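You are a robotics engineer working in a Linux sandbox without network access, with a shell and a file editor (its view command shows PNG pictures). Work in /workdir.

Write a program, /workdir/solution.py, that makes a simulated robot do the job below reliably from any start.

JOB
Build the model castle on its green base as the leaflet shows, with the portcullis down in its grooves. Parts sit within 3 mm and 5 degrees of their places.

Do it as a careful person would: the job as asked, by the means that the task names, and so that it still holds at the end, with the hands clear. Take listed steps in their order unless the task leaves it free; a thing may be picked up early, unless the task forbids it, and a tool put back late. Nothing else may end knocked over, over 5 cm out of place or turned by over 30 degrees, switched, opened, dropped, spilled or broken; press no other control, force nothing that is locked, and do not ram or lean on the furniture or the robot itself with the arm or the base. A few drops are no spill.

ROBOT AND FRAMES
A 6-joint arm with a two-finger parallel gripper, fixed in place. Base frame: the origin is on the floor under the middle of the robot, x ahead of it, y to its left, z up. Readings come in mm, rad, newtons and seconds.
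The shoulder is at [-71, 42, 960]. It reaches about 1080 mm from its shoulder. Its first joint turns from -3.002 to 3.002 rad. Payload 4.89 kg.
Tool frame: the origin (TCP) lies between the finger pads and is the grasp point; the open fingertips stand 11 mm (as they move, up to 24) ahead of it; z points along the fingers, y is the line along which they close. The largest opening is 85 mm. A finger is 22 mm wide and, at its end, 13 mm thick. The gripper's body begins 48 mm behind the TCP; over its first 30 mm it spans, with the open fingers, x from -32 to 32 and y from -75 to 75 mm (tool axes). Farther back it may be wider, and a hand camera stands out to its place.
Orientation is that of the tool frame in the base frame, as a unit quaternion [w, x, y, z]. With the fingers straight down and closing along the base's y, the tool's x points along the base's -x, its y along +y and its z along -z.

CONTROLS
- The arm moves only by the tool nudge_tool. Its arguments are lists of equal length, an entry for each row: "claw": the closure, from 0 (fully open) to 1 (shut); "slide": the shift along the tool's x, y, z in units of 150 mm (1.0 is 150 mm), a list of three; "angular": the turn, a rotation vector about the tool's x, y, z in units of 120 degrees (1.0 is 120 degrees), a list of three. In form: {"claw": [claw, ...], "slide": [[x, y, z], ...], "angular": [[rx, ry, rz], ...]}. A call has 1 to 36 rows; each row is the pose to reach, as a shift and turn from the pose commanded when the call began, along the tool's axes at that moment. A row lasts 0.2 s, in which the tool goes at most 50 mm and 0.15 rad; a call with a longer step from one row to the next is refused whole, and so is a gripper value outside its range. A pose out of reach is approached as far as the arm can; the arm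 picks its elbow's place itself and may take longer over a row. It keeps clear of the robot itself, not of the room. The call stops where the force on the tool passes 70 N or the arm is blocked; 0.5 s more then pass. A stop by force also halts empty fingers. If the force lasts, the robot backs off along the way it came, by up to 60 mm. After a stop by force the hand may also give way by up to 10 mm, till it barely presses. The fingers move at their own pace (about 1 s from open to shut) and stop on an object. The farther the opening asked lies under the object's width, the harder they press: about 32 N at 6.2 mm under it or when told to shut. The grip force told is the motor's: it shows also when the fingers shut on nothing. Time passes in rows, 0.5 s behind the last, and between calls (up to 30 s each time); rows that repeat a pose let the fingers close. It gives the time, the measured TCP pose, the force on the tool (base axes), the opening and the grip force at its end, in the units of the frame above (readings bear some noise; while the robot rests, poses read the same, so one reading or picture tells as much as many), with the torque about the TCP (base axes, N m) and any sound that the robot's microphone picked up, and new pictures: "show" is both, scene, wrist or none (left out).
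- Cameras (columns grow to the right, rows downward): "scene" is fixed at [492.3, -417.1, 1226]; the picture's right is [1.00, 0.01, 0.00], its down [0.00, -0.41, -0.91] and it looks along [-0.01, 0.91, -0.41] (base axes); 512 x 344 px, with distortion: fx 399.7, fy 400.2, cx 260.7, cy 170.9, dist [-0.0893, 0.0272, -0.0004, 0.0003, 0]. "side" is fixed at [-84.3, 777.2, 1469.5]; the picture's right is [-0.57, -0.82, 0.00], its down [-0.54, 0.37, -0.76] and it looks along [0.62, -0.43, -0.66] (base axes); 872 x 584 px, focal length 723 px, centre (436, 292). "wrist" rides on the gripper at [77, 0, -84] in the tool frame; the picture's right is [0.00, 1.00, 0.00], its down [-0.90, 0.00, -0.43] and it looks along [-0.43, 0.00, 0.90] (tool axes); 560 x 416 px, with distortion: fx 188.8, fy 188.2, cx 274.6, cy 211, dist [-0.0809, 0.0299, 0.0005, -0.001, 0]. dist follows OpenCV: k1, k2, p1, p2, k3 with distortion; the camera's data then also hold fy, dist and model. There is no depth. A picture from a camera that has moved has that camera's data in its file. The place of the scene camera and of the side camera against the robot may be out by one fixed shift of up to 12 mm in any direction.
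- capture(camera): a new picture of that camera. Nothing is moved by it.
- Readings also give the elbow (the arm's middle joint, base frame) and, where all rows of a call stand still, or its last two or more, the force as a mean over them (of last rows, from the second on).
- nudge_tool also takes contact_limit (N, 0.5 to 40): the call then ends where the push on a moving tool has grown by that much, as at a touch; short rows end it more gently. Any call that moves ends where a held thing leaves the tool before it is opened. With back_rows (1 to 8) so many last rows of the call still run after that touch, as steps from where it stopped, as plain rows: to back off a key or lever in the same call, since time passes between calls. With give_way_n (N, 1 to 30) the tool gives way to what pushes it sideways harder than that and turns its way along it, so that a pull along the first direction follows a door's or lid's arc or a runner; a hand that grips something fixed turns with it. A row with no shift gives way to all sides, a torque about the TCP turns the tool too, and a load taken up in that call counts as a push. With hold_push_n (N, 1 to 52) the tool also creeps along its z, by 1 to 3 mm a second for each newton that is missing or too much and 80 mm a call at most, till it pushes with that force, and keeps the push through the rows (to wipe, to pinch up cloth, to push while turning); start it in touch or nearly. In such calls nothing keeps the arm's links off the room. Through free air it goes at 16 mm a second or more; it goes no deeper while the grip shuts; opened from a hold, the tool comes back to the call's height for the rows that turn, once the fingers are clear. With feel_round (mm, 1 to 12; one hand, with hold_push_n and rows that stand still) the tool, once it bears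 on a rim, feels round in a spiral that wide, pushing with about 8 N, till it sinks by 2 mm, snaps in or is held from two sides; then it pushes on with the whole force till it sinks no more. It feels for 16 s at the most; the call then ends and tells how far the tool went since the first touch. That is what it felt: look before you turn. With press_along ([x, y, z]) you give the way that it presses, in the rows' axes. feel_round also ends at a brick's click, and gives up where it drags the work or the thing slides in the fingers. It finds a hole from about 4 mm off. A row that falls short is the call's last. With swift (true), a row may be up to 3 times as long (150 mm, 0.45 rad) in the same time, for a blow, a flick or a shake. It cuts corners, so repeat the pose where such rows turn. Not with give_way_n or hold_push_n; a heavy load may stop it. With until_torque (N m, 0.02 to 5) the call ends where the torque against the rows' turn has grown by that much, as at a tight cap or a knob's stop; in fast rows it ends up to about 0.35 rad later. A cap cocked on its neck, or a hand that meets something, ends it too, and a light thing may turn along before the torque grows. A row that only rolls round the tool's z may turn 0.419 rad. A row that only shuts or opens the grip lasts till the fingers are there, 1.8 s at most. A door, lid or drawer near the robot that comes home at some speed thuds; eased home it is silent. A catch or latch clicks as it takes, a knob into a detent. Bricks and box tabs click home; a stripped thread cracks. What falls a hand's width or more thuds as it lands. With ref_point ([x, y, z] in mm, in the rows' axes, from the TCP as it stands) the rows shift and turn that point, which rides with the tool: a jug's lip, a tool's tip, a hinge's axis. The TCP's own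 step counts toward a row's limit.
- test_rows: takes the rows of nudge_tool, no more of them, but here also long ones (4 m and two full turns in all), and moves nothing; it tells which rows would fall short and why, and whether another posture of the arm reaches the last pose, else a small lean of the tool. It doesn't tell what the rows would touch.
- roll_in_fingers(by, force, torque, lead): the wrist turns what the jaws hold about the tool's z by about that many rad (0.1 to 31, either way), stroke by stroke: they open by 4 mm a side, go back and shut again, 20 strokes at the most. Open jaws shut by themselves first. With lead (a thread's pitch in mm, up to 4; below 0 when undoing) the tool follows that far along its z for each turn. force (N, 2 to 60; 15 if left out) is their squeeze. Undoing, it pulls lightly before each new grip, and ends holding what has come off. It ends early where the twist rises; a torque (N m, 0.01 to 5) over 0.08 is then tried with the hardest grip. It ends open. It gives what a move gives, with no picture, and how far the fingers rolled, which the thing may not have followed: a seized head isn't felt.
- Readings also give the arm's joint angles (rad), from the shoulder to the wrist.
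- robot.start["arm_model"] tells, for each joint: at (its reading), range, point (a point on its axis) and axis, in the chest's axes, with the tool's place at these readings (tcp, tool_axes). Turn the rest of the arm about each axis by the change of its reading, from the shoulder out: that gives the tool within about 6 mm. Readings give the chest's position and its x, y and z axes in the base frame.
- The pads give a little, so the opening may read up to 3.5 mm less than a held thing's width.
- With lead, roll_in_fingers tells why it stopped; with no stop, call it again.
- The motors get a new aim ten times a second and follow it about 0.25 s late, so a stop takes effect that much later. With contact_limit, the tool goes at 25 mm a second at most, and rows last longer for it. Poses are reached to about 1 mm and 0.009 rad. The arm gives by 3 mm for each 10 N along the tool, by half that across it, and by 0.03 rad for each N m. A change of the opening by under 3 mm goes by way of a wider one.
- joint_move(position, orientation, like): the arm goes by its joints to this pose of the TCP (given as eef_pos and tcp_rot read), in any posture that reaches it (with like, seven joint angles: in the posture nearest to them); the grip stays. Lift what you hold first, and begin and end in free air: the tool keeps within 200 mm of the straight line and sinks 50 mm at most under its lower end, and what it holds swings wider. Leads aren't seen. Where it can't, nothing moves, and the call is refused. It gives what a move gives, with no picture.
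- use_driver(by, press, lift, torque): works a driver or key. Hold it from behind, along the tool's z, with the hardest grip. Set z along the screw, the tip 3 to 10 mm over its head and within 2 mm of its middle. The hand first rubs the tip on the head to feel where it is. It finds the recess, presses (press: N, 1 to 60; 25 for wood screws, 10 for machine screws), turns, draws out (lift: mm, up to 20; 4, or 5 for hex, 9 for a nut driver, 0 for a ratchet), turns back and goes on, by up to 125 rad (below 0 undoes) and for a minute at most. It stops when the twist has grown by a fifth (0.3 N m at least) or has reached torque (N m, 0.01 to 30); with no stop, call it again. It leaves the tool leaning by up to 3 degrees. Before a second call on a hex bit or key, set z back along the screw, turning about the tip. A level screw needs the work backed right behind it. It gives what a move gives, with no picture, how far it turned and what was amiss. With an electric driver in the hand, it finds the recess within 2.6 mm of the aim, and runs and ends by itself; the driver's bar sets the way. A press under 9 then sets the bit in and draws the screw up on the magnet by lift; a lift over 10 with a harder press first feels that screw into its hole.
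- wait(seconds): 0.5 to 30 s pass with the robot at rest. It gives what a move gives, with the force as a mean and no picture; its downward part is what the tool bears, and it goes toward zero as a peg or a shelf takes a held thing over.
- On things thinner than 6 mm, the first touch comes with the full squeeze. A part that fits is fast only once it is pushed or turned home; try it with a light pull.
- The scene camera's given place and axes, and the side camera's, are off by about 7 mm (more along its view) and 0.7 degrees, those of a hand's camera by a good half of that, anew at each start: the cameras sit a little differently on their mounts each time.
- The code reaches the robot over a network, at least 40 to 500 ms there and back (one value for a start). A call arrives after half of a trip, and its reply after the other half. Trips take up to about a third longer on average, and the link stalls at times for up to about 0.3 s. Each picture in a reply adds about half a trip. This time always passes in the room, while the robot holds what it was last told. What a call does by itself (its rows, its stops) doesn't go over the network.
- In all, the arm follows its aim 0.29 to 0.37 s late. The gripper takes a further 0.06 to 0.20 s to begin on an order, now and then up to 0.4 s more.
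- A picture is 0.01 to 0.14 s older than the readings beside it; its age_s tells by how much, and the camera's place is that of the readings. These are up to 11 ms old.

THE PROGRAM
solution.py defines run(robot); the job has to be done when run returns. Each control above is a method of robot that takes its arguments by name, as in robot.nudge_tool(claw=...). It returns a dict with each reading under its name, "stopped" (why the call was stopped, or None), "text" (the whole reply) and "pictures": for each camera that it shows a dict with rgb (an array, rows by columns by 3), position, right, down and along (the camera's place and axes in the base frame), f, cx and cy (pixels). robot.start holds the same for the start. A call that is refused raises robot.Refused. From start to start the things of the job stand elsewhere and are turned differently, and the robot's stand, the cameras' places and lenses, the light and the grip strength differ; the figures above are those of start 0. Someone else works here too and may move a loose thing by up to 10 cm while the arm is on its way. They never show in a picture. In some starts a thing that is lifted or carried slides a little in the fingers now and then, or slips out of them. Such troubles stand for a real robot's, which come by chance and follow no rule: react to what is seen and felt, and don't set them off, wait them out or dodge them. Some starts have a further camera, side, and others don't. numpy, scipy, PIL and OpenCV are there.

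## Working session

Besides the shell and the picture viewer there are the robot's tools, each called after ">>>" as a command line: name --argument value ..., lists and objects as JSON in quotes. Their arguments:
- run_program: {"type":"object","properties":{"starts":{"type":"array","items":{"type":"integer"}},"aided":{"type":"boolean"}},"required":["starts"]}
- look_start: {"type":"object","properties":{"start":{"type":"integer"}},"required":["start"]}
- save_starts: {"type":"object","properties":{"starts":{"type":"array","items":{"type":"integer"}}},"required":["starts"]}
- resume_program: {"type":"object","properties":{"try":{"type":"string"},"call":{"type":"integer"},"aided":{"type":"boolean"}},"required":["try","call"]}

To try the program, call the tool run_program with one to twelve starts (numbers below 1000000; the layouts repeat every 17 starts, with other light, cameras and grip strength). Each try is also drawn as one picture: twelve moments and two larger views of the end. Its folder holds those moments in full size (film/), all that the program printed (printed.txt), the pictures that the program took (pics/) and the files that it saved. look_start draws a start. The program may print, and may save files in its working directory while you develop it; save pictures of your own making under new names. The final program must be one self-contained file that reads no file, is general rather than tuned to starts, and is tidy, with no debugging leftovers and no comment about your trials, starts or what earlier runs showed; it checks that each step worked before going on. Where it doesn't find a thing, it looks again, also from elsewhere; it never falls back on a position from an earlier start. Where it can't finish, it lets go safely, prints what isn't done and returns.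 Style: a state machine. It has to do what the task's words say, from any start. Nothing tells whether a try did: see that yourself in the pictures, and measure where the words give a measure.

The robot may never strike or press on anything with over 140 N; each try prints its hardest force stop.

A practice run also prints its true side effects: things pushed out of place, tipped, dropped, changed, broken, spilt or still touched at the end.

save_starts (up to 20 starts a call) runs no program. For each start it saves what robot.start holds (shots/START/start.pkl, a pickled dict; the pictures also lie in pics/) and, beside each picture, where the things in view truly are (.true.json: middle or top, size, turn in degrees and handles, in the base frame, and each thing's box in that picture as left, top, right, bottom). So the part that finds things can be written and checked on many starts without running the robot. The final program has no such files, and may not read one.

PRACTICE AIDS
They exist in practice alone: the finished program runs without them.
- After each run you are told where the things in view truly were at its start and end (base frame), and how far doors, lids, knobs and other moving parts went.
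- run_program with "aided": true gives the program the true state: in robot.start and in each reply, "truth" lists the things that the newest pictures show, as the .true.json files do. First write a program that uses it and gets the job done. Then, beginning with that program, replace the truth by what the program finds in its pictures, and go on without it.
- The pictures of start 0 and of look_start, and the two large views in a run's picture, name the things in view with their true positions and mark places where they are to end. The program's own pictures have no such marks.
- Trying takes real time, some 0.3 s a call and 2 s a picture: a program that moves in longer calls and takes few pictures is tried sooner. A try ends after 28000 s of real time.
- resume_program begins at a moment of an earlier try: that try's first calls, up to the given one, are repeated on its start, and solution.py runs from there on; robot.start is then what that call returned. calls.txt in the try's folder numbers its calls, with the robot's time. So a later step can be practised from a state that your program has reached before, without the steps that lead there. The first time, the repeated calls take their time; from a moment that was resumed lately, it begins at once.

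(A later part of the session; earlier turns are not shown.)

```bash
cd /workdir/dev; wc -l src/*; cat build.py; cat src/70_job*
```

```text
    93 src/00_head.py
   142 src/10_shapes.py
   123 src/20_kit.py
   177 src/30_view.py
   109 src/35_chart.py
   141 src/40_arm.py
   161 src/45_hand.py
    76 src/50_base.py
   260 src/55_find.py
   172 src/60_scene.py
   303 src/65_plan.py
   408 src/70_job.py
  2165 total
import glob,sys,re
src=''.join(open(f).read() for f in sorted(glob.glob('/workdir/dev/src/*.py')))
lg=open('/workdir/dev/dev_log.py').read()
open('/workdir/dev/lib.py','w').write(src+'\n'+lg)
if sys.argv[1:]==['final']:
    out=''.join(l for l in src.splitlines(True) if not re.match(r'\s*log\(',l))
    open('/workdir/solution.py','w').write(out.rstrip()+'\n')
elif len(sys.argv)>1:
    extra=''.join(open(f).read() for f in sys.argv[1:] if f!='-')
    open('/workdir/solution.py','w').write(src+'\n'+lg+'\n'+extra)
# ---------------------------------------------------------------- the job

class State(Enum):
    LOCATE = "find the base"
    CALIBRATE = "calibrate the hand camera on the base"
    SURVEY = "find the parts"
    PLAN = "choose the next part"
    SEARCH = "find a missing part"
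    APPROACH = "go to the part"
    GRASP = "pick the part up"
    LIFT = "lift the part"
    CARRY = "carry the part to its place"
    SEAT = "seat the part"
    RELEASE = "let go of the part"
    SET_DOWN = "set the part down for a new grip"
    INSPECT = "check the castle"
    GIVE_UP = "give up"
    DONE = "done"


TOUCH = 4.5  # the growth of force that ends a guarded move
MAX_VISITS = 12  # of one state for one part
# Views of the base for calibration: where in its frame, and the hand's yaw, pitch and roll in degrees.
CALIBRATION_VIEWS = [((0, -20, 110), 60, 20, 0), ((-20, -20, 125), 30, 0, 0), ((-20, 20, 110), -30, 0, 0),
                     ((0, 0, 110), -90, 0, 22), ((0, 30, 125), -90, 0, 0), ((0, 0, 110), -90, 0, -22),
                     ((20, 20, 110), -150, 0, 0), ((20, -20, 125), 150, 0, 0)]
# Views of the table: where in the base's frame, and the hand's yaw.
SURVEY_VIEWS = [((x, 0, 170), 180) for x in range(390, -400, -85)] + [((x, 190, 170), 0) for x in range(-500, 280, 85)]
# Views of the castle: where in the base's frame, and how far the hand is turned from facing away from the robot.
CHECK_VIEWS = [((-40, 20, 0), -120), ((-30, -40, 0), -40), ((0, -70, 0), 0), ((30, -40, 0), 40), ((40, 20, 0), 120)]


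def facing_out(place, height, turn=0.0):
    """The tool's pose over a place, with its camera looking away from the robot but for turn."""
    return within_reach(downward(place + UP * height, math.atan2(*(FIRST_AXIS - place)[1::-1]) + turn))


def over(part, tool, opening, margin):
    """The tool's pose, raised till the hand is this far over the part."""
    return shifted(tool, UP * (part.top + margin - apply(tool, hand_skin(opening))[:, 2].min()))


def survey_poses(frame, shift=(0, 0, 0)):
    """The tool's poses for looking over the whole table round the frame of the base."""
    tools = (downward(apply(frame, np.add(place, shift)), heading(frame) + yaw * DEG) for place, yaw in SURVEY_VIEWS)
    return list(filter(reachable, map(within_reach, tools)))


class Builder:
    """The state machine: each state is a method that does its step, checks it, and returns the next state."""

    def __init__(self, robot):
        self.robot, self.arm = robot, Arm(robot)
        self.camera = Camera(self.arm)
        self.visits, self.trouble = Counter(), None
        self.base = self.scene = self.slot = self.errand = self.load = None
        self.place = self.turn = None  # the stance at the slot, and which of its like turns the part has there
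        self.sought = None  # a part that is to be looked for where it was last

    def run(self):
        state = State.LOCATE
        while state is not State.DONE:
            log(f"[{self.robot.n}] {self.arm.reply['time']:.0f}s", state.name, self.slot and self.slot.shape.name, state=self)
            self.visits[state, self.slot] += 1
            if self.visits[state, self.slot] > MAX_VISITS and state is not State.PLAN:
                state = self.fail(f"I could not {state.value}")
            try:
                state = getattr(self, state.name.lower())()
            except (self.robot.Refused, ValueError) as error:
                log(traceback.format_exc())
                state = State.DONE if state is State.GIVE_UP else self.fail(f"I could not {state.value} ({error})")
        self.report()

    def report(self):
        slots = self.scene.slots if self.scene else castle_plan()
        left = ", ".join(slot.shape.name for slot in slots if not slot.part) or "the last check"
        print(f"Stopped, since {self.trouble}. Not done: {left}." if self.trouble else "The castle is built.")

    def fail(self, trouble):
        self.trouble = trouble
        return State.GIVE_UP

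    def attempt(self, state):
        """How often this state has been entered for the present part before."""
        return self.visits[state, self.slot] - 1

    # -------- getting about

    def travel(self, goal):
        """Goes up, over everything, and to the goal or above it; returns a picture from where it got to."""
        arm, span = self.arm, max(self.arm.opening, FULL_OPENING * (1 - self.arm.claw))
        tips = [(0, y, tip_ahead(span)) for y in np.linspace(-span / 2, span / 2, 7)]
        body = np.vstack([hand_skin(round(span))[::2], tips])
        if self.load:
            body = np.vstack([body, apply(self.load.in_hand, self.load.shape.skin[::3])])
            way, options = plan_way(self.scene, arm.pose, goal, body, 22, 25, inland=80), {"contact_limit": TOUCH}
        else:
            way, options = plan_way(self.scene, arm.pose, goal, body, 88, 16), {}
        climb = way[0][2, 3] - arm.pose[2, 3]
        if climb > 4 and not arm.move(shifted(arm.pose, UP * min(70, climb)), way[0], stride=25, **options):
            return self.camera.look()
        return self.camera.look(*way[1:], stride=32, **options)

    def rise(self, height):
        return self.arm.move(within_reach(shifted(self.arm.pose, UP * height)), stride=20)

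    def let_go(self, opening):
        """Opens the fingers and draws them up clear of the part, which it returns."""
        arm, part, self.load = self.arm, self.load.part, None
        arm.set_opening(opening)
        arm.move(over(part, arm.pose, opening, 6), stride=14)
        return part

    # -------- finding out where things are

    def locate(self):
        """Finds the base in the fixed cameras' pictures and then from above, else by sweeping the hand camera."""
        names = [name for name in self.robot.start["pictures"] if name != "wrist"]
        fixed = [View(self.robot.capture(camera=name)["pictures"][name]) for name in names]
        guess, _ = find_base(fixed, (450, 150, TABLE_GUESS), 600, 5)
        sweep = [FIRST_AXIS * LEVEL + 520 * bearing(a * DEG) + UP * TABLE_GUESS for a in range(60, -61, -24)]
        for place, height in [(guess[:3, 3], 260)] + [(place, 330) for place in sweep]:
            self.arm.move(shifted(self.arm.pose, UP * max(0, TABLE_GUESS + height - self.arm.pose[2, 3])))
            found, match = find_base([self.camera.look(facing_out(place, height))], place, 150, 2.5)
            log("  base", found[:3, 3].round(), round(heading(found) / DEG), round(match, 2))
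            if match > 0.72:
                self.base = Thing(BASE, found)
                return State.CALIBRATE
        return State.LOCATE

    def calibrate(self):
        """Pictures the base from several sides, which gives the camera's mount and the base's exact pose."""
        base, views = self.base, []
        self.camera.mount = self.camera.nominal
        for place, yaw, pitch, roll in CALIBRATION_VIEWS:
            lean = pose(axes=rotation(np.array([roll, pitch, 0]) * DEG))
            tool = downward(apply(base.pose, place), heading(base.pose) + yaw * DEG) @ lean
            if reachable(tool):
                views.append(self.camera.look(tool))
        likeness = calibrate(self.camera, views, base)
        agreement = best_fit(base, [base.pose, base.pose @ upright(0, 0, 0, math.pi)], views, widths=(3, 2.5, 1.5, 0.9))
        log("  calibrated", round(likeness, 2), round(agreement, 2), base.pose[:3, 3].round(1), round(heading(base.pose) / DEG, 1))
        if likeness < 0.82 or agreement < 0.7:
            return State.LOCATE
        self.camera.learn_colours(views, base)
        self.scene = Scene(base)
        return State.SURVEY

    def survey(self):
        """Looks over the table, and maps the leaflets, the parts and all else that stands there."""
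        scene = self.scene
        views = [self.camera.look(tool) for tool in survey_poses(scene.frame)]
        scan = Scan(scene.chart, views)
        scene.fixed += scan.leaflets()
        scene.find_standing(scan)
        scene.map_the_rest(views)
        log("  survey", len(scene.fixed), len(scene.loose), truth=self)
        return State.PLAN

    def search(self):
        """Looks for missing parts: round the place where one went missing, then over the whole table."""
        scene, attempt, sought, self.sought = self.scene, self.attempt(State.SEARCH), self.sought, None
        self.arm.set_opening(FULL_OPENING)
        if sought:
            middle = np.r_[sought.middle[:2], scene.table]
            chart = scene.chart_around(middle, 220, 2.0)
            tools = [facing_out(middle + 55 * bearing(72 * DEG * k), 160, 50 * DEG * (k - 2)) for k in range(5)]
        else:
            chart, tools = scene.chart, survey_poses(scene.frame, (-40 * (attempt % 2), 35 * (attempt % 3 - 1), 0))
        views = [self.travel(tool) for tool in tools if reachable(tool)]
        scene.review(Scan(chart, views), sought)
        log("  search", [(s.name, scene.missing(s)) for s in FINDING_ORDER if scene.missing(s)], truth=self)
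        return State.SEARCH if sought and any(map(scene.missing, FINDING_ORDER)) else State.PLAN

    # -------- building

    def plan(self):
        """Takes the next open slot of the leaflet, and chooses a part and a grip for it."""
        scene = self.scene
        self.slot = next((slot for slot in scene.slots if not slot.part), None)
        if not self.slot:
            return State.INSPECT
        parts = [part for part in scene.loose if part.shape is self.slot.shape]
        if not parts or self.sought:
            return State.SEARCH
        self.errand = plan_errand(scene, parts, self.slot)
        log("  errand", apply(inverse(scene.base.pose), self.errand.part.pose[:3, 3]).round(), "cost", round(self.errand.cost, 1), "open", self.errand.pick.opening, "lean", round(180 - tilt(self.errand.pick.tool) / DEG), "NOTE detour" * (self.errand.rest is not None))
        if self.errand.cost < math.inf:
            return State.APPROACH
        if self.visits[State.SEARCH, self.slot] < 2:
            return self.lose(parts[0])
        self.errand = plan_clearing(scene, parts[0])
        log("  NOTE clearing", self.errand and self.errand.part.shape.name)
        return State.APPROACH if self.errand else self.fail(f"I cannot get hold of the {self.slot.shape.name}")

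    def lose(self, part):
        """Notes that a part is not where it was thought to be."""
        self.scene.loose = [other for other in self.scene.loose if other is not part]
        self.sought, self.load = part, None
        return State.SEARCH

    def follow(self, view):
        """Refits the part that is being fetched, and the grip on it, to a new view; returns whether it is there."""
        part, pick, views = self.errand.part, self.errand.pick, self.errand.views
        before, others = part.pose, self.scene.others(part)
        views.append(view)
        agreement = best_fit(part, [before], views, others, freedom=ON_TABLE / 4)
        log("  follow", round(agreement, 2), round(gap(before, part.pose), 1), round(angle_between(before, part.pose) / DEG, 1), "col", round(colour_match(part, [view], others), 2), "bare", round(bare_share(part, [view], others), 2))
        pick.tool = part.pose @ inverse(before) @ pick.tool
        return gap(before, part.pose) < 5 and agreement > 0.5 + 0.6 * bare_share(part, [view], others)

    def approach(self):
        """Goes over the part, and checks that it and its neighbours are still there."""
        self.arm.claw = claw_for(self.errand.pick.opening)
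        view = self.travel(self.errand.pick.tool)
        moved = self.scene.moved([view])
        if moved:
            return self.lose(moved[0])
        return State.GRASP if self.follow(view) else self.lose(self.errand.part)

    def grasp(self):
        """Comes down round the part, looks again, and closes the fingers; their opening has to match the part."""
        arm, part, pick = self.arm, self.errand.part, self.errand.pick
        arm.settle(shifted(pick.tool, UP * min(70, arm.pose[2, 3] - pick.tool[2, 3])), within=2.5)
        ready = (arm.settle(over(part, pick.tool, pick.opening, 5), 1.5, contact_limit=TOUCH)
                 and arm.move(shifted(pick.tool, UP * 1.5), contact_limit=TOUCH)
                 and self.follow(self.camera.look())
                 and arm.settle(pick.tool, 0.7, contact_limit=TOUCH))
        if not ready:
            log("  no grasp", arm.stopped, arm.miss(pick.tool).round(1))
            if arm.stopped:
                self.scene.blocked.append(pick.tool)
            self.rise(70)
            return self.lose(part)
        arm.set_opening(0)
        log("  closed", arm.opening, self.errand.width, arm.miss(pick.tool).round(1), arm.force)
        if abs(arm.opening + 1 - self.errand.width) > min(3.5, 0.6 * self.errand.width):
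            arm.set_opening(pick.opening)
            self.rise(70)
            return self.lose(part)
        view, miss, sideways = self.camera.look(), arm.miss(pick.tool), pick.tool[:3, 0]
        centred = shifted(pick.tool, -sideways * (sideways @ miss) - UP * miss[2])
        part.pose = view.tool @ inverse(centred) @ part.pose
        fit(part, [view], self.scene.others(part), ON_TABLE / 25, widths=NARROW)
        self.scene.loose.remove(part)
        self.load = Load(arm, part, view)
        return State.LIFT

    def check_load(self, view):
        """The state that has to follow if the held part has dropped or slid, else None."""
        if self.load.is_gone:
            log("  dropped", self.load.shape.name, (self.load.part.middle - self.errand.part.middle).round())
            return self.lose(self.load.part)
        return None if self.load.track(view, self.scene.things) else State.SET_DOWN

    def lift(self):
        """Raises the part a little, and checks that it has come along."""
        view = self.camera.look(shifted(self.arm.pose, UP * 20), contact_limit=TOUCH)
        return self.check_load(view) or (State.CARRY if self.errand.rest is None else State.SET_DOWN)

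    def look_at_castle(self, views):
        """Refits the castle to the views, and returns whether it is about where it was."""
        scene, load = self.scene, [self.load.part] if self.load else []
        before = scene.base.pose
        agreement = scene.refit_castle(views, load, freedom=ON_TABLE / 5)
        log("  castle", round(agreement, 2), (scene.base.pose - before)[:2, 3].round(1), round(wrap(heading(scene.base.pose) - heading(before)) / DEG, 1))
        if agreement < 0.5:
            scene.move_castle(find_base(views, before[:3, 3], 130, 2)[0])
            scene.refit_castle(views, load, widths=(3, 2.5, 1.5, 0.9))
        return gap(before, scene.base.pose) < 4

    def tool_at(self, height, aside=0.0):
        """The tool's pose that has the held part this high over its seat, and aside by a share of the slot's via."""
        shift = UP * height + self.scene.base.pose[:3, :3] @ self.slot.via * aside
        return shifted(self.scene.place_of(self.slot), shift) @ self.turn @ self.load.grip.tool

    def carry(self):
        """Takes the part over its place, and checks on the part and the castle."""
        scene, slot, load = self.scene, self.slot, self.load
        place, via = scene.place_of(slot), scene.base.pose[:3, :3] @ slot.via
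        self.place = Room(scene, place[:3, 3]).best_stance(place, slot.shape, load.grip, via)
        if self.place.cost == math.inf:
            log("  NOTE no room")
            return State.SET_DOWN
        self.turn = inverse(place) @ self.place.tool @ load.in_hand
        goal = self.tool_at(slot.depth + 30, 1)
        view = self.travel(goal)
        if mishap := self.check_load(view):
            return mishap
        if gap(view.tool, within_reach(goal)) > 15:
            log("  NOTE carry stopped", gap(view.tool, goal))
            self.rise(20)
            return State.CARRY
        return State.SEAT if self.look_at_castle([view]) else State.CARRY

    def seat(self):
        """Brings the part just over its peg, looks again, and tries there and in a ring round it till it sinks in."""
        arm, load, depth, attempt = self.arm, self.load, self.slot.depth, self.attempt(State.SEAT)
        arm.settle(self.tool_at(-arm.miss(self.tool_at(0), load.foot)[2], 1), 1.5, load.foot)
        clear = (arm.move(self.tool_at(depth + 9, 1), contact_limit=TOUCH)
                 and arm.settle(self.tool_at(depth + 7, 0.5), 1.2, load.foot, contact_limit=TOUCH))
        log("  NOTE blocked" * (not clear), quiet=clear)
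        view = self.camera.look()
        if mishap := self.check_load(view):
            return mishap
        if self.look_at_castle([view]) and clear \
                and arm.settle(self.tool_at(depth + 7), 1.2, load.foot, contact_limit=TOUCH):
            ring = [(2.5 if attempt % 2 else 1.3) * bearing(a * DEG) for a in (0, 120, 240, 60, 180, 300)]
            for aim in [np.zeros(3), *ring]:
                arm.settle(shifted(self.tool_at(depth + 1.8), aim), 0.45, load.foot, contact_limit=TOUCH)
                log("  over", (-arm.miss(self.tool_at(0), load.foot) @ self.scene.base.pose[:3, :3]).round(1), arm.stopped and "STOP")
                is_home = self.press()
                if load.is_gone:
                    return self.lose(load.part)
                if is_home:
                    return State.RELEASE
        self.rise(25)
        return State.SET_DOWN if attempt % 2 else State.CARRY

    def press(self):
        """Lowers the part till it is home, easing it where it binds; returns whether it got there."""
        arm, slot, foot, binds = self.arm, self.slot, self.load.foot, 0
        while binds < 5:
            miss = arm.miss(self.tool_at(-3), foot)
            aside = 0.12 * arm.force * LEVEL if binds else 0.5 * miss * LEVEL * (miss[2] > 3 - slot.depth)
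            step, limit = aside + UP * max(miss[2], -12), TOUCH + binds
            free = arm.move(shifted(arm.pose, step), stride=4, contact_limit=limit) and arm.force[2] < limit
            *off, height = -arm.miss(self.tool_at(0), foot)
            log("  press", (-arm.miss(self.tool_at(0), foot) @ self.scene.base.pose[:3, :3]).round(1), (arm.force @ self.scene.base.pose[:3, :3]).round(1), "free" if free else "stop")
            if not free and height > slot.depth - 1.2:
                return False
            if math.hypot(*off) > 4.5:
                break
            if height < (0.5 if free else slot.slack if binds else 1.2):
                return True
            binds += not free
        arm.move(shifted(arm.pose, UP * (slot.depth + 2 - height)), stride=5)
        return False

    def release(self):
        """Lets go, and measures the part from two sides."""
        arm, scene, slot = self.arm, self.scene, self.slot
        slot.part = self.let_go(self.place.opening)
        slot.part.pose = scene.place_of(slot) @ self.turn
        views = [self.camera.look(shifted(arm.pose, UP * 25), stride=25)]
        aside = arm.pose[:3, 1] * math.copysign(1, arm.pose[:3, 1] @ (slot.part.middle - scene.base.pose[:3, 3]))
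        views.append(self.travel(shifted(arm.pose, 50 * aside - 65 * unit(arm.pose[:3, 0] * LEVEL))))
        self.look_at_castle(views)
        log(" ", truth=self)
        return State.PLAN if scene.is_seated(slot, views) else State.INSPECT

    def set_down(self):
        """Puts the held part on the table, or back in its holder, and has it found again there."""
        arm, load, rest = self.arm, self.load, self.errand.rest
        stance, place = plan_set_down(self.scene, load, np.eye(4) if rest is None else rest, urgent=rest is None)
        if stance.cost == math.inf:
            return self.fail(f"there is no room to set the {load.shape.name} down")
        log("  set down at", apply(inverse(self.scene.base.pose), stance.tool[:3, 3]).round(), round(stance.cost, 1))
        if gap(load.part.pose, place) > 8 or angle_between(arm.pose, stance.tool) > 25 * DEG:
            view = self.travel(stance.tool)
            if self.check_load(view) is State.SEARCH:
                return State.SEARCH
        slack = 7.5 if load.shape is PORTCULLIS else 18  # how high over its place it may come to rest
        for aside in (0, 1.3, -1.3, 2.6, -2.6):
            goal = place @ upright(0, aside, 0) @ load.grip.tool
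            arm.settle(shifted(goal, UP * max(-arm.miss(goal)[2], 3)), 0.8, load.foot, contact_limit=TOUCH)
            touched = not arm.move(shifted(goal, -UP * 16), stride=6, contact_limit=TOUCH)
            log("  set down", touched, arm.miss(goal).round(1))
            if load.is_gone:
                return self.lose(load.part)
            if touched and arm.miss(goal)[2] > -slack:
                self.sought = self.let_go(stance.opening)
                self.sought.pose = place
                self.scene.loose.append(self.sought)
                return State.SEARCH
            self.rise(max(6, arm.miss(goal)[2] + 14))
        return State.SET_DOWN

    def inspect(self):
        """Measures the castle from all round. A part that is not in its place counts as loose again."""
        scene = self.scene
        self.arm.set_opening(FULL_OPENING)
        views = [self.travel(facing_out(apply(scene.base.pose, place), 175, turn * DEG))
                 for place, turn in CHECK_VIEWS]
        self.look_at_castle(views)
        for slot in scene.uncovered():
            if not scene.is_seated(slot, views):
                scene.loose.append(slot.part)
                self.sought, slot.part = slot.part, None
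        if not all(slot.part for slot in scene.slots):
            return State.PLAN
        self.arm.move(facing_out(scene.base.pose[:3, 3], 300))
        return State.DONE

    def give_up(self):
        """Puts a held part down, lets go and backs off."""
        if self.load:
            self.set_down()
        if self.load:
            height = self.load.part.bottom - self.scene.table
            self.arm.move(shifted(self.arm.pose, -UP * (height + 2)), contact_limit=TOUCH)
            self.let_go(min(FULL_OPENING, round(self.load.width + 12)))
        self.rise(max(0, TABLE_GUESS + 280 - self.arm.pose[2, 3]))
        return State.DONE


def run(robot):
    Builder(robot).run()
```

```bash
cd /workdir/dev; cat src/00_head.py src/10_shapes.py src/20_kit.py src/30_view.py
```

```text
"""Builds the model castle on its green base, step by step as the leaflet shows.

The hand camera is calibrated on the base, every part is found by fitting its 3D model to the
edges in several pictures, and a state machine then fetches, seats and checks the parts in turn.
Lengths are in mm, angles in rad, forces in N; poses are 4 x 4 matrices in the robot's base frame.
"""
import math
from collections import Counter
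from dataclasses import dataclass, field, replace
from enum import Enum
from functools import cached_property, lru_cache
from itertools import product
from operator import attrgetter

import cv2
import numpy as np
from scipy.fft import fft2, ifft2, next_fast_len
from scipy.spatial.transform import Rotation

UP, LEVEL = np.array([0.0, 0.0, 1.0]), np.array([1.0, 1.0, 0.0])
DEG = math.pi / 180


# ---------------------------------------------------------------- geometry

def unit(v):
    return v / np.maximum(np.linalg.norm(v, axis=-1, keepdims=True), 1e-9)


def bearing(angle):
    return np.array([math.cos(angle), math.sin(angle), 0.0])


def wrap(angle, period=2 * math.pi):
    return (angle + period / 2) % period - period / 2


def rotation(vector):
    return Rotation.from_rotvec(vector).as_matrix()


def rotation_vector(matrix):
    return Rotation.from_matrix(matrix).as_rotvec()


def turn_onto(a, b):
    """The smallest rotation vector that turns the direction a onto b."""
    axis = np.cross(a, b)
    return unit(axis) * math.atan2(np.linalg.norm(axis), a @ b)


def pose(position=(0, 0, 0), axes=np.eye(3)):
    result = np.eye(4)
    result[:3, :3], result[:3, 3] = axes, position
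    return result


def upright(x, y, z, yaw=0.0):
    return pose((x, y, z), rotation(UP * yaw))


def inverse(p):
    return pose(-p[:3, :3].T @ p[:3, 3], p[:3, :3].T)


def apply(p, points):
    return np.asarray(points, float) @ p[:3, :3].T + p[:3, 3]


def shifted(p, shift):
    return pose(p[:3, 3] + shift, p[:3, :3])


def turned(p, vector, about):
    """The pose p after a turn by a rotation vector about a point."""
    turn = rotation(vector)
    return pose(turn @ (p[:3, 3] - about) + about, turn @ p[:3, :3])


def heading(p):
    return math.atan2(p[1, 0], p[0, 0])


def tilt(p):
    """The angle between the z axis of p and the upward vertical."""
    return math.acos(np.clip(p[2, 2], -1, 1))


def gap(p, q):
    """The level distance between two poses."""
    return float(np.linalg.norm(p[:2, 3] - q[:2, 3]))


# ---------------------------------------------------------------- solid models

class Solid:
    """A convex prism or frustum, given by its lower and upper outline (counter-clockwise)."""

    def __init__(self, lower, upper, side, cap, is_round=False):
        self.lower, self.upper, self.side, self.cap, self.is_round = lower, upper, side, cap, is_round
        normals = unit(np.cross(np.roll(lower, -1, 0) - lower, upper - lower))
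        offsets = np.r_[(normals * lower).sum(1), upper[0, 2], -lower[0, 2]]
        self.planes = np.c_[np.vstack([normals, UP, -UP]), -offsets]
        self.corners = np.vstack([lower, upper])
        self.is_detail = np.ptp(self.corners, axis=0).max() < 18


def box(length, width, z0, z1, x=0.0, y=0.0, yaw=0.0, taper=0.0, side="stone", cap="pale"):
    def outline(z, inset):
        signs = np.array([[-1, -1, 0], [1, -1, 0], [1, 1, 0], [-1, 1, 0]])
        return apply(upright(x, y, z, yaw), signs * [length / 2 - inset, width / 2 - inset, 0])
    return Solid(outline(z0, 0), outline(z1, taper), side, cap)


def drum(r0, r1, z0, z1, x=0.0, y=0.0, side="stone", cap="pale"):
    count = 24 if r0 > 9 else 12
    angles = np.arange(count) * 2 * math.pi / count
    ring = np.c_[np.cos(angles), np.sin(angles), np.zeros(count)] * (1 + 3.3 / count ** 2)
    return Solid(ring * r0 + [x, y, z0], ring * r1 + [x, y, z1], side, cap, is_round=True)


def plane_table(solids):
    """The solids' planes, grouped into arrays (solids, planes, 4) by their number."""
    counts = sorted({len(s.planes) for s in solids})
    return [np.array([s.planes for s in solids if len(s.planes) == n], np.float32) for n in counts]


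def clearance(table, points):
    """How far each point lies outside the solids (negative inside; a lower bound near corners)."""
    points = np.c_[points, np.ones(len(points))].astype(np.float32).T
    return np.min([(group @ points).max(1).min(0) for group in table], axis=0)


def hidden(table, points, eye):
    """Whether the solids block the line of sight from each point to the eye."""
    start = np.c_[points, np.ones(len(points))].astype(np.float32).T
    blocked = np.zeros(len(points), bool)
    for group in table:
        near = group @ start + 0.12
        far = (group @ np.r_[eye, 1].astype(np.float32))[..., None] + 0.12
        cut = near / np.where(np.abs(near - far) < 1e-6, 1e-6, near - far)
        enter = np.where(near > 0, np.where(far > 0, 2, cut), 0).max(1)
        leave = np.where(far > 0, cut, 1).min(1)
        blocked |= (enter < leave).any(0)
    return blocked


def along_line(a, b, spacing):
    """Evenly spaced points between a and b, their direction, and the length each stands for."""
    length = np.linalg.norm(b - a)
    count = max(1, round(length / spacing))
    points = a + np.outer((np.arange(count) + 0.5) / count, b - a)
    return points, np.tile(unit(b - a), (count, 1)), np.full(count, length / count)


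class Shape:
    """A rigid thing made of solids; its origin is the middle of its foot.

    turn is the smallest turn about z that leaves it as it was (0 for a round thing), and lines
    are painted edges or the rims of holes. Its hull and core leave out details such as pegs.
    """

    def __init__(self, name, solids, turn=math.pi, lines=(), spacing=2.0):
        self.name, self.solids, self.turn, self.spacing = name, solids, turn, spacing
        self.table = plane_table(solids)
        self.hull = plane_table([s for s in solids if not s.is_detail] or solids)
        self.corners = np.vstack([s.corners for s in solids])
        self.height = self.corners[:, 2].max()
        self.radius = np.linalg.norm(self.corners[:, :2], axis=1).max()
        self.middle = UP * self.height / 2
        self.reach = np.linalg.norm(self.corners - self.middle, axis=1).max()
        self.creases = self._creases(lines)
        self.skin, self.skin_normal, self.skin_material = self._skin()
        under_skin = self.skin - 1.5 * self.skin_normal
        self.core = under_skin[clearance(self.hull, under_skin) < 0]

    def _creases(self, lines):
        """Points, directions and weights along the edges where the surface really bends."""
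        pieces = []
        for s in self.solids:
            ends = [(ring[i - 1], ring[i]) for ring in (s.lower, s.upper) for i in range(len(ring))]
            ends += [] if s.is_round else list(zip(s.lower, s.upper))
            for a, b in ends:
                points, ways, lengths = along_line(a, b, self.spacing)
                pieces.append((points, ways, lengths * (0.5 if s.is_detail else 1.0)))
        points, ways, weights = map(np.concatenate, zip(*pieces))
        first = unit(np.cross(ways, [0.31, 0.57, 0.76]))
        second = np.cross(ways, first)
        inside = np.mean([clearance(self.table, points + 0.35 * (first * math.cos(a) + second * math.sin(a))) < 0
                          for a in np.arange(16) * math.pi / 8], axis=0)
        bends = (np.abs(inside - 0.5) > 0.1) & (inside < 0.9)
        pieces = [(points[bends], ways[bends], weights[bends])]
        pieces += [along_line(np.array(a, float), np.array(b, float), self.spacing) for a, b in lines]
        return tuple(map(np.concatenate, zip(*pieces)))

    def _skin(self):
        """Points spread over the outer surface, with their normals and materials."""
        pieces, step = [], 2 * self.spacing
        for s in self.solids:
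            for i in range(len(s.lower)):
                count = max(1, round(np.linalg.norm(s.lower[i] - s.lower[i - 1]) / step))
                normal = s.planes[(i - 1) % len(s.lower), :3]
                for share in (np.arange(count) + 0.5) / count:
                    low, high = (ring[i - 1] + share * (ring[i] - ring[i - 1]) for ring in (s.lower, s.upper))
                    pieces.append((along_line(low, high, step)[0], normal, s.side))
            for ring, normal, material in ((s.upper, UP, s.cap), (s.lower, -UP, s.side)):
                low, size = ring.min(0), np.ptp(ring, axis=0)
                xs, ys = (along_line(low, low + size * np.eye(3)[axis], step)[0][:, axis] for axis in (0, 1))
                grid = np.array(list(product(xs, ys, [low[2]])))
                pieces.append((grid[clearance([s.planes[None]], grid) < 0.01], normal, material))
        points = np.vstack([p for p, _, _ in pieces])
        normals = np.vstack([np.tile(n, (len(p), 1)) for p, n, _ in pieces])
        materials = np.concatenate([np.full(len(p), m, "U8") for p, _, m in pieces])
        outer = clearance(self.table, points + 0.2 * normals) > 0
        return points[outer], normals[outer], materials[outer]

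    def edges(self, eye):
        """The edges seen from an eye (in the shape's frame), with the outlines of round solids."""
        pieces = [self.creases]
        for s in self.solids:
            if not s.is_round or s.is_detail:
                continue
            low, high = s.lower.mean(0), s.upper.mean(0)
            r0, r1 = (np.linalg.norm(ring[0] - ring.mean(0)) * 0.9943 for ring in (s.lower, s.upper))
            off = eye - low
            cosine = (r0 + (r1 - r0) * off[2] / (high - low)[2]) / max(np.linalg.norm(off[:2]), 1e-6)
            if abs(cosine) < 1:
                for sign in (-1, 1):
                    out = bearing(math.atan2(off[1], off[0]) + sign * math.acos(cosine))
                    pieces.append(along_line(low + r0 * out, high + r1 * out, self.spacing))
        points, ways, weights = map(np.concatenate, zip(*pieces))
        seen = ~hidden(self.table, points + 0.3 * unit(eye - points), eye)
        return points[seen], ways[seen], weights[seen]


# ---------------------------------------------------------------- the kit

def merlons(xs, ys, z, yaw=0.0):
    return [box(7, 3, z, z + 6, x, y, yaw) for x in xs for y in ys]


def round_peg(z, x=0.0, y=0.0):
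    return drum(7, 6, z, z + 7, x, y, side="pale")


def flat_peg(length, width, z, x=0.0, y=0.0, yaw=0.0):
    return box(length, width, z, z + 7, x, y, yaw, taper=0.8, side="pale")


def rim(*holes):
    """The lines round the mouths of holes in a part's foot."""
    return [line for hole in holes for line in zip(hole.lower, np.roll(hole.lower, 1, 0))]


def wall(name, length, count):
    xs = np.linspace(-1, 1, count) * (length / 2 - 4)
    return Shape(name, [box(length, 14, 0, 36)] + merlons(xs, (-5.5, 5.5), 36), lines=rim(box(19, 9, 0, 7)))


def leaning_board(width, depth, height):
    """A sheet that leans back on its stand; the origin is the right end of its foot."""
    foot = np.array([(-width, 0, 0), (0, 0, 0), (0, depth, 0), (-width, depth, 0)], float)
    top = foot + [(0, depth - 5, height), (0, depth - 5, height), (0, 0, height), (0, 0, height)]
    return Solid(foot, top, "pale", "pale")


PLATE = 18.0  # height of the base's plate
YARD = [(-16, -88), (-16, -59.5), (-85, -59.5), (-85, 59.5), (85, 59.5), (85, -59.5), (16, -59.5), (16, -88)]
BASE = Shape("base", [box(230, 180, 0, PLATE, taper=0.85, side="dark", cap="lawn"), flat_peg(12, 12, PLATE, 0, 4),
                      flat_peg(17, 7, PLATE, 0, 60)]
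             + [round_peg(PLATE, x, y) for x in (-85, 85) for y in (-60, 60)]
             + [flat_peg(17, 7, PLATE, x, -60) for x in (-42, 42)]
             + [flat_peg(7, 17, PLATE, x, 0) for x in (-85, 85)],
             turn=2 * math.pi, spacing=2.5,
             lines=[((*a, PLATE), (*b, PLATE)) for a, b in zip(YARD, YARD[1:])])
KEEP = Shape("keep", [box(42, 42, 0, 70, cap="slate"), flat_peg(12, 12, 70)],
             turn=math.pi / 2, lines=rim(box(14, 14, 0, 7)))
TALL_DRUM = Shape("tall drum", [drum(20, 20, 0, 50), round_peg(50)], turn=0, lines=rim(drum(8, 8, 0, 7)))
SHORT_DRUM = Shape("short drum", [drum(20, 20, 0, 22), drum(20.6, 20.6, 22, 26.5, side="red", cap="red"),
                                  drum(19.6, 19.6, 26.5, 28, side="pale"), round_peg(28)], turn=0)
LONG_WALL = wall("long wall", 128, 11)
SHORT_WALL = wall("short wall", 78, 6)
PIER = Shape("gate pier", [box(44, 18, 0, 48, 2, cap="slate"), flat_peg(8, 8, 48, -10)]
             + [box(4, 6, 0, 48, -22, y, side="pale") for y in (-6, 6)] + merlons((8.5, 20.5), (-7.5, 7.5), 48),
             turn=2 * math.pi, lines=rim(box(19, 9, 0, 7, 2)))
PORTCULLIS = Shape("portcullis", [box(38, 4, 0, 47, side="dark", cap="dark")])
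HOLDER_FLOOR = 3.0
HOLDER = Shape("portcullis holder", [box(50, 13, 0, 13, 0, y, side="wood", cap="wood") for y in (-9.5, 9.5)])
PORTCULLIS_IN_HOLDER = Shape("portcullis in its holder",
                             [box(38, 4, HOLDER_FLOOR, HOLDER_FLOOR + 47, side="dark", cap="dark")] + HOLDER.solids)
LINTEL = Shape("lintel", [box(80, 24, 0, 20)] + merlons(np.linspace(-36, 36, 7), (-10.5, 10.5), 20),
               lines=rim(box(10, 10, 0, 7, -30), box(10, 10, 0, 7, 30)))
BATTLEMENT = Shape("battlement",
                   [drum(22, 22.5, 0, 11, cap="stone"), drum(19.5, 19.5, 11, 11.5, side="brown", cap="brown")]
                   + [box(3, 8.5, 11, 19, 20.3 * math.cos(a), 20.3 * math.sin(a), a)
                      for a in np.arange(8) * math.pi / 4],
                   turn=math.pi / 4)
CONE = Shape("cone roof", [drum(19.5, 21, 0, 9, side="dark", cap="red"), drum(22, 0.5, 9, 43, side="red", cap="red")],
             turn=0)
ROOF = Shape("keep roof", [box(48, 48, 0, 13), drum(4, 3, 13, 20, side="pale")]
             + merlons((-20.5, -6.8, 6.8, 20.5), (-22.5, 22.5), 13)
             + merlons((-22.5, 22.5), (-7, 7), 13, math.pi / 2),
             turn=math.pi / 2)
TURRET = Shape("turret", [drum(10.8, 10.8, 0, 24.5), drum(11.2, 0.5, 24.5, 43, side="blue", cap="blue"),
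                          drum(1.2, 1.5, 43, 49, side="gold", cap="gold")], turn=0)
LEAFLET = Shape("leaflet", [leaning_board(422, 145, 263)], spacing=10)

# The turns (rotation vectors, in degrees) by which each part may lie fallen.
SIDE, END, HEAD = (90, 0, 0), (0, 90, 0), (180, 0, 0)
FALLS = {KEEP: [SIDE, HEAD], TALL_DRUM: [SIDE, HEAD], SHORT_DRUM: [SIDE, HEAD], LONG_WALL: [SIDE, END, HEAD],
         SHORT_WALL: [SIDE, END, HEAD], PIER: [SIDE, (-90, 0, 0), END, (0, -90, 0), HEAD], PORTCULLIS: [SIDE, END],
         LINTEL: [SIDE, END, HEAD], BATTLEMENT: [SIDE, HEAD], CONE: [(122.3, 0, 0)], ROOF: [SIDE, END, HEAD],
         TURRET: [SIDE]}


def resting(shape, axes):
    """The pose at which the shape, with these axes, touches the table and has its middle over the origin."""
    return pose(-(axes @ shape.middle) * LEVEL - UP * (shape.corners @ axes[2]).min(), axes)


@dataclass(eq=False)
class Slot:
    """A part's place on the base, or on the parts of other slots.

    The part sinks in by depth, and is kept aside from its neighbours by via till it is that low.
    It may be let go once it is no more than slack over its seat.
    """
    shape: Shape
    seat: np.ndarray
    on: tuple = ()
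    via: tuple = (0, 0, 0)
    depth: float = 7.0
    slack: float = 2.4
    part: "Thing" = None


def castle_plan():
    """The places of all parts, in the leaflet's order; the gate faces the base's -y."""
    def at(x, y, z, yaw=0):
        return upright(x, y, PLATE + z, yaw * DEG)

    def atop(shape, slot, height):
        return Slot(shape, shifted(slot.seat, UP * height), on=(slot,))
    sides = (-1, 1)
    keep = Slot(KEEP, at(0, 4, 0))
    rear, front = ([Slot(TALL_DRUM, at(85 * side, y, 0)) for side in sides] for y in (60, -60))
    walls = [Slot(LONG_WALL, at(0, 60, 0), via=(0, 19, 0))]
    walls += [Slot(SHORT_WALL, at(85 * side, 0, 0, 90), via=(19 * side, 0, 0)) for side in sides]
    piers = tuple(Slot(PIER, at(40 * side, -60, 0, 90 - 90 * side), via=(-4 * side, 0, 0)) for side in sides)
    gate = [Slot(PORTCULLIS, at(0, -60, 0), on=piers, depth=48, slack=12), Slot(LINTEL, at(0, -60, 48), on=piers)]
    battlements = [atop(BATTLEMENT, tower, 50) for tower in front]
    short_drums = [atop(SHORT_DRUM, tower, 50) for tower in rear]
    cones = [atop(CONE, short, 28) for short in short_drums]
    roof = atop(ROOF, keep, 70)
    turret = atop(TURRET, roof, 13)
    return [keep, *rear, *front, *walls, *piers, *gate, *battlements, *short_drums, *cones, roof, turret]


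# ---------------------------------------------------------------- pictures

def sample(image, pixels):
    """The image's values at pixels of any array shape (..., 2)."""
    flat = np.asarray(pixels, np.float32).reshape(-1, 2)
    rows = np.vstack([flat, np.zeros((-len(flat) % 256 or 256, 2), np.float32)]).reshape(-1, 256, 2)
    values = cv2.remap(image, rows, None, cv2.INTER_LINEAR, borderMode=cv2.BORDER_REPLICATE)
    return values.reshape(-1, *image.shape[2:])[:len(flat)].reshape(pixels.shape[:-1] + image.shape[2:])


def blur(image, sigma):
    return cv2.GaussianBlur(image, (0, 0), sigma)


def fill_hull(image, pixels, value):
    cv2.fillConvexPoly(image, cv2.convexHull(pixels.astype(np.int32)), value)


class View:
    """A picture with its camera. Its tones are log brightness, red over green, and green over blue."""

    def __init__(self, picture):
        axes = Rotation.from_matrix(np.array([picture[k] for k in ("right", "down", "along")], float).T).as_matrix()
        self.pose, self.tool = pose(picture["position"], axes), None
        self.focal = np.array([picture["f"], picture.get("fy", picture["f"])])
        self.centre = np.array([picture["cx"], picture["cy"]])
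        self.matrix = np.array([[self.focal[0], 0, self.centre[0]], [0, self.focal[1], self.centre[1]], [0, 0, 1]])
        self.distortion = np.array(picture.get("dist", np.zeros(5)), float)
        red, green, blue = np.log(np.asarray(picture["rgb"], np.float32) + 12).transpose(2, 0, 1)
        self.tones = np.dstack([(red + green + blue) / 3, 2.5 * (red - green), 2 * (green - blue)])
        self.size = np.array(red.shape[::-1])
        self.clear = np.ones(red.shape, np.float32)  # 0 where the hand is in the way

    @property
    def eye(self):
        return self.pose[:3, 3]

    def project(self, points):
        local = (points - self.eye) @ self.pose[:3, :3]
        depth = np.maximum(local[..., 2], 1e-3)
        x, y = np.clip(local[..., 0] / depth, -4, 4), np.clip(local[..., 1] / depth, -4, 4)
        k1, k2, p1, p2, _ = self.distortion
        r2 = x * x + y * y
        scale = 1 + r2 * (k1 + k2 * r2)
        return np.stack([x * scale + 2 * p1 * x * y + p2 * (r2 + 2 * x * x),
                         y * scale + 2 * p2 * x * y + p1 * (r2 + 2 * y * y)], -1) * self.focal + self.centre

    def shows(self, pixels):
        """Whether the pixels are inside the picture and not behind the hand."""
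        inside = ((pixels > 3) & (pixels < self.size - 4)).all(-1)
        return inside & (sample(self.clear, pixels) > 0.99)

    def slopes(self, points):
        """The pixels of the points, and how they move for each mm along x, y and z: (n, 2), (n, 2, 3)."""
        pixels = self.project(points)
        return pixels, np.stack([self.project(points + 0.1 * axis) - pixels for axis in np.eye(3)], -1) * 10


def grain(view):
    """The picture's fine pattern, freed of light and shade."""
    fine = blur(view.tones[..., 0], 0.7) - blur(view.tones[..., 0], 2.0)
    return fine / np.sqrt(blur(fine ** 2, 4) + 1e-4)


# ---------------------------------------------------------------- fitting models to pictures

@dataclass(eq=False)
class Thing:
    """A shape at a pose."""
    shape: Shape
    pose: np.ndarray

    @property
    def middle(self):
        return apply(self.pose, self.shape.middle)

    @property
    def corners(self):
        return apply(self.pose, self.shape.corners)

    @property
    def bottom(self):
        return self.corners[:, 2].min()

    @property
    def top(self):
        return self.corners[:, 2].max()

    @property
    def skin(self):
        return apply(self.pose, self.shape.skin)


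def in_sight(view, points, others):
    """Whether the view shows each point, past the hand and the other things."""
    seen = view.shows(view.project(points))
    if not seen.any():
        return seen
    middle = points[seen].mean(0)
    spread, way = np.linalg.norm(points[seen] - middle, axis=1).max(), unit(view.eye - middle)
    for other in others:
        off = other.middle - middle
        if np.linalg.norm(off - way * max(off @ way, 0)) < spread + other.shape.reach and seen.any():
            back = inverse(other.pose)
            seen[seen] = ~hidden(other.shape.table, apply(back, points[seen]), apply(back, view.eye))
    return seen


OFFSETS = np.arange(-6, 6.01, 0.5)  # pixels across an edge at which its strength is taken


def edge_profiles(thing, view, others):
    """For each visible edge point: its place, its pixel's motion across the edge, its weight and profile."""
    points, ways, weights = thing.shape.edges(apply(inverse(thing.pose), view.eye))
    points, ways = apply(thing.pose, points), ways @ thing.pose[:3, :3].T
    seen = in_sight(view, points, others)
    points, ways, weights = points[seen], ways[seen], weights[seen]
    pixels, slopes = view.slopes(points)
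    tangents = np.einsum("nij,nj->ni", slopes, ways)
    weights = weights * np.linalg.norm(tangents, axis=1)
    tangents = unit(tangents)
    normals = tangents[:, ::-1] * [1, -1]
    steps = np.arange(OFFSETS[0] - 1.5, OFFSETS[-1] + 1.51, 0.5)
    line = pixels[:, None] + normals[:, None] * steps[:, None]
    tones = sum(sample(view.tones, line + tangents[:, None] * k) for k in (-1.5, 0, 1.5)) / 3
    far, mid, near = tones[:, 6:] - tones[:, :-6], tones[:, 5:-1] - tones[:, 1:-5], tones[:, 4:-2] - tones[:, 2:-4]
    rise = (far + 2 * mid + 2 * near) / 5
    return points, np.einsum("ni,nij->nj", normals, slopes), weights, (rise ** 2).sum(-1)


NARROW = (1.1, 0.9)  # widths (pixels) within which a fit from a well-known pose looks for edges
ON_TABLE = np.array([20, 20, 0, 0, 0, 0.3])  # freedom (mm, rad) along and about x, y, z of a standing thing
PROPPED = np.array([10, 10, 5, 0.15, 0.15, 0.3])  # and of one that has fallen on others


def fit(thing, views, others=(), freedom=ON_TABLE, frame=np.eye(3), widths=(2.5, 1.5, 0.9), riders=()):
    """Moves the thing till its edges lie on those in the views; returns how well they then agree (0 to 1).

    freedom gives the expected size of the shift along, and the turn about, the axes of frame.
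    riders are things that move with it.
    """
    total, agreement, group = np.zeros(6), 0.0, [thing, *riders]
    for width in widths:
        parts = [edge_profiles(one, view, [other for other in [*group, *others] if other is not one])
                 for view in views for one in group]
        if sum(part[2].sum() for part in parts) < 25:
            return 0.0
        points, slopes, weights, strength = map(np.concatenate, zip(*parts))
        middle = thing.middle
        jacobian = np.c_[slopes @ frame, np.cross(points - middle, slopes) @ frame] * freedom
        evidence = (strength / (strength.mean(1, keepdims=True) + 0.04 ** 2)) ** 1.5
        step = np.zeros(6)
        for _ in range(14):
            miss = OFFSETS - (jacobian @ step)[:, None]
            share = evidence * np.exp(-0.5 * (miss / width) ** 2)
            share /= share.sum(1, keepdims=True) + 2.5 * width
            trust = share.sum(1) * weights / 4
            pull = (share * miss).sum(1) * weights / 4
            step += 1.6 * np.linalg.solve((jacobian.T * trust) @ jacobian + np.eye(6), jacobian.T @ pull - total - step)
        total += step
        for one in group:
            one.pose = shifted(turned(one.pose, frame @ (step * freedom)[3:], middle), frame @ (step * freedom)[:3])
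        agreement = float(trust.sum() * 4 / weights.sum())
    return agreement


def best_fit(thing, starts, views, others=(), **options):
    """Fits the thing from each starting pose and keeps the best; a narrow fit from the first wins a near tie."""
    trials = [Thing(thing.shape, start) for start in [starts[0], *starts]]
    others = [o for o in others if o is not thing]
    scores = [fit(trials[0], views, others, **{**options, "widths": NARROW})]
    scores += [fit(trial, views, others, **options) for trial in trials[1:]]
    best = int(np.argmax(scores)) if max(scores) > scores[0] + 0.015 else 0
    thing.pose = trials[best].pose
    return scores[best]
```

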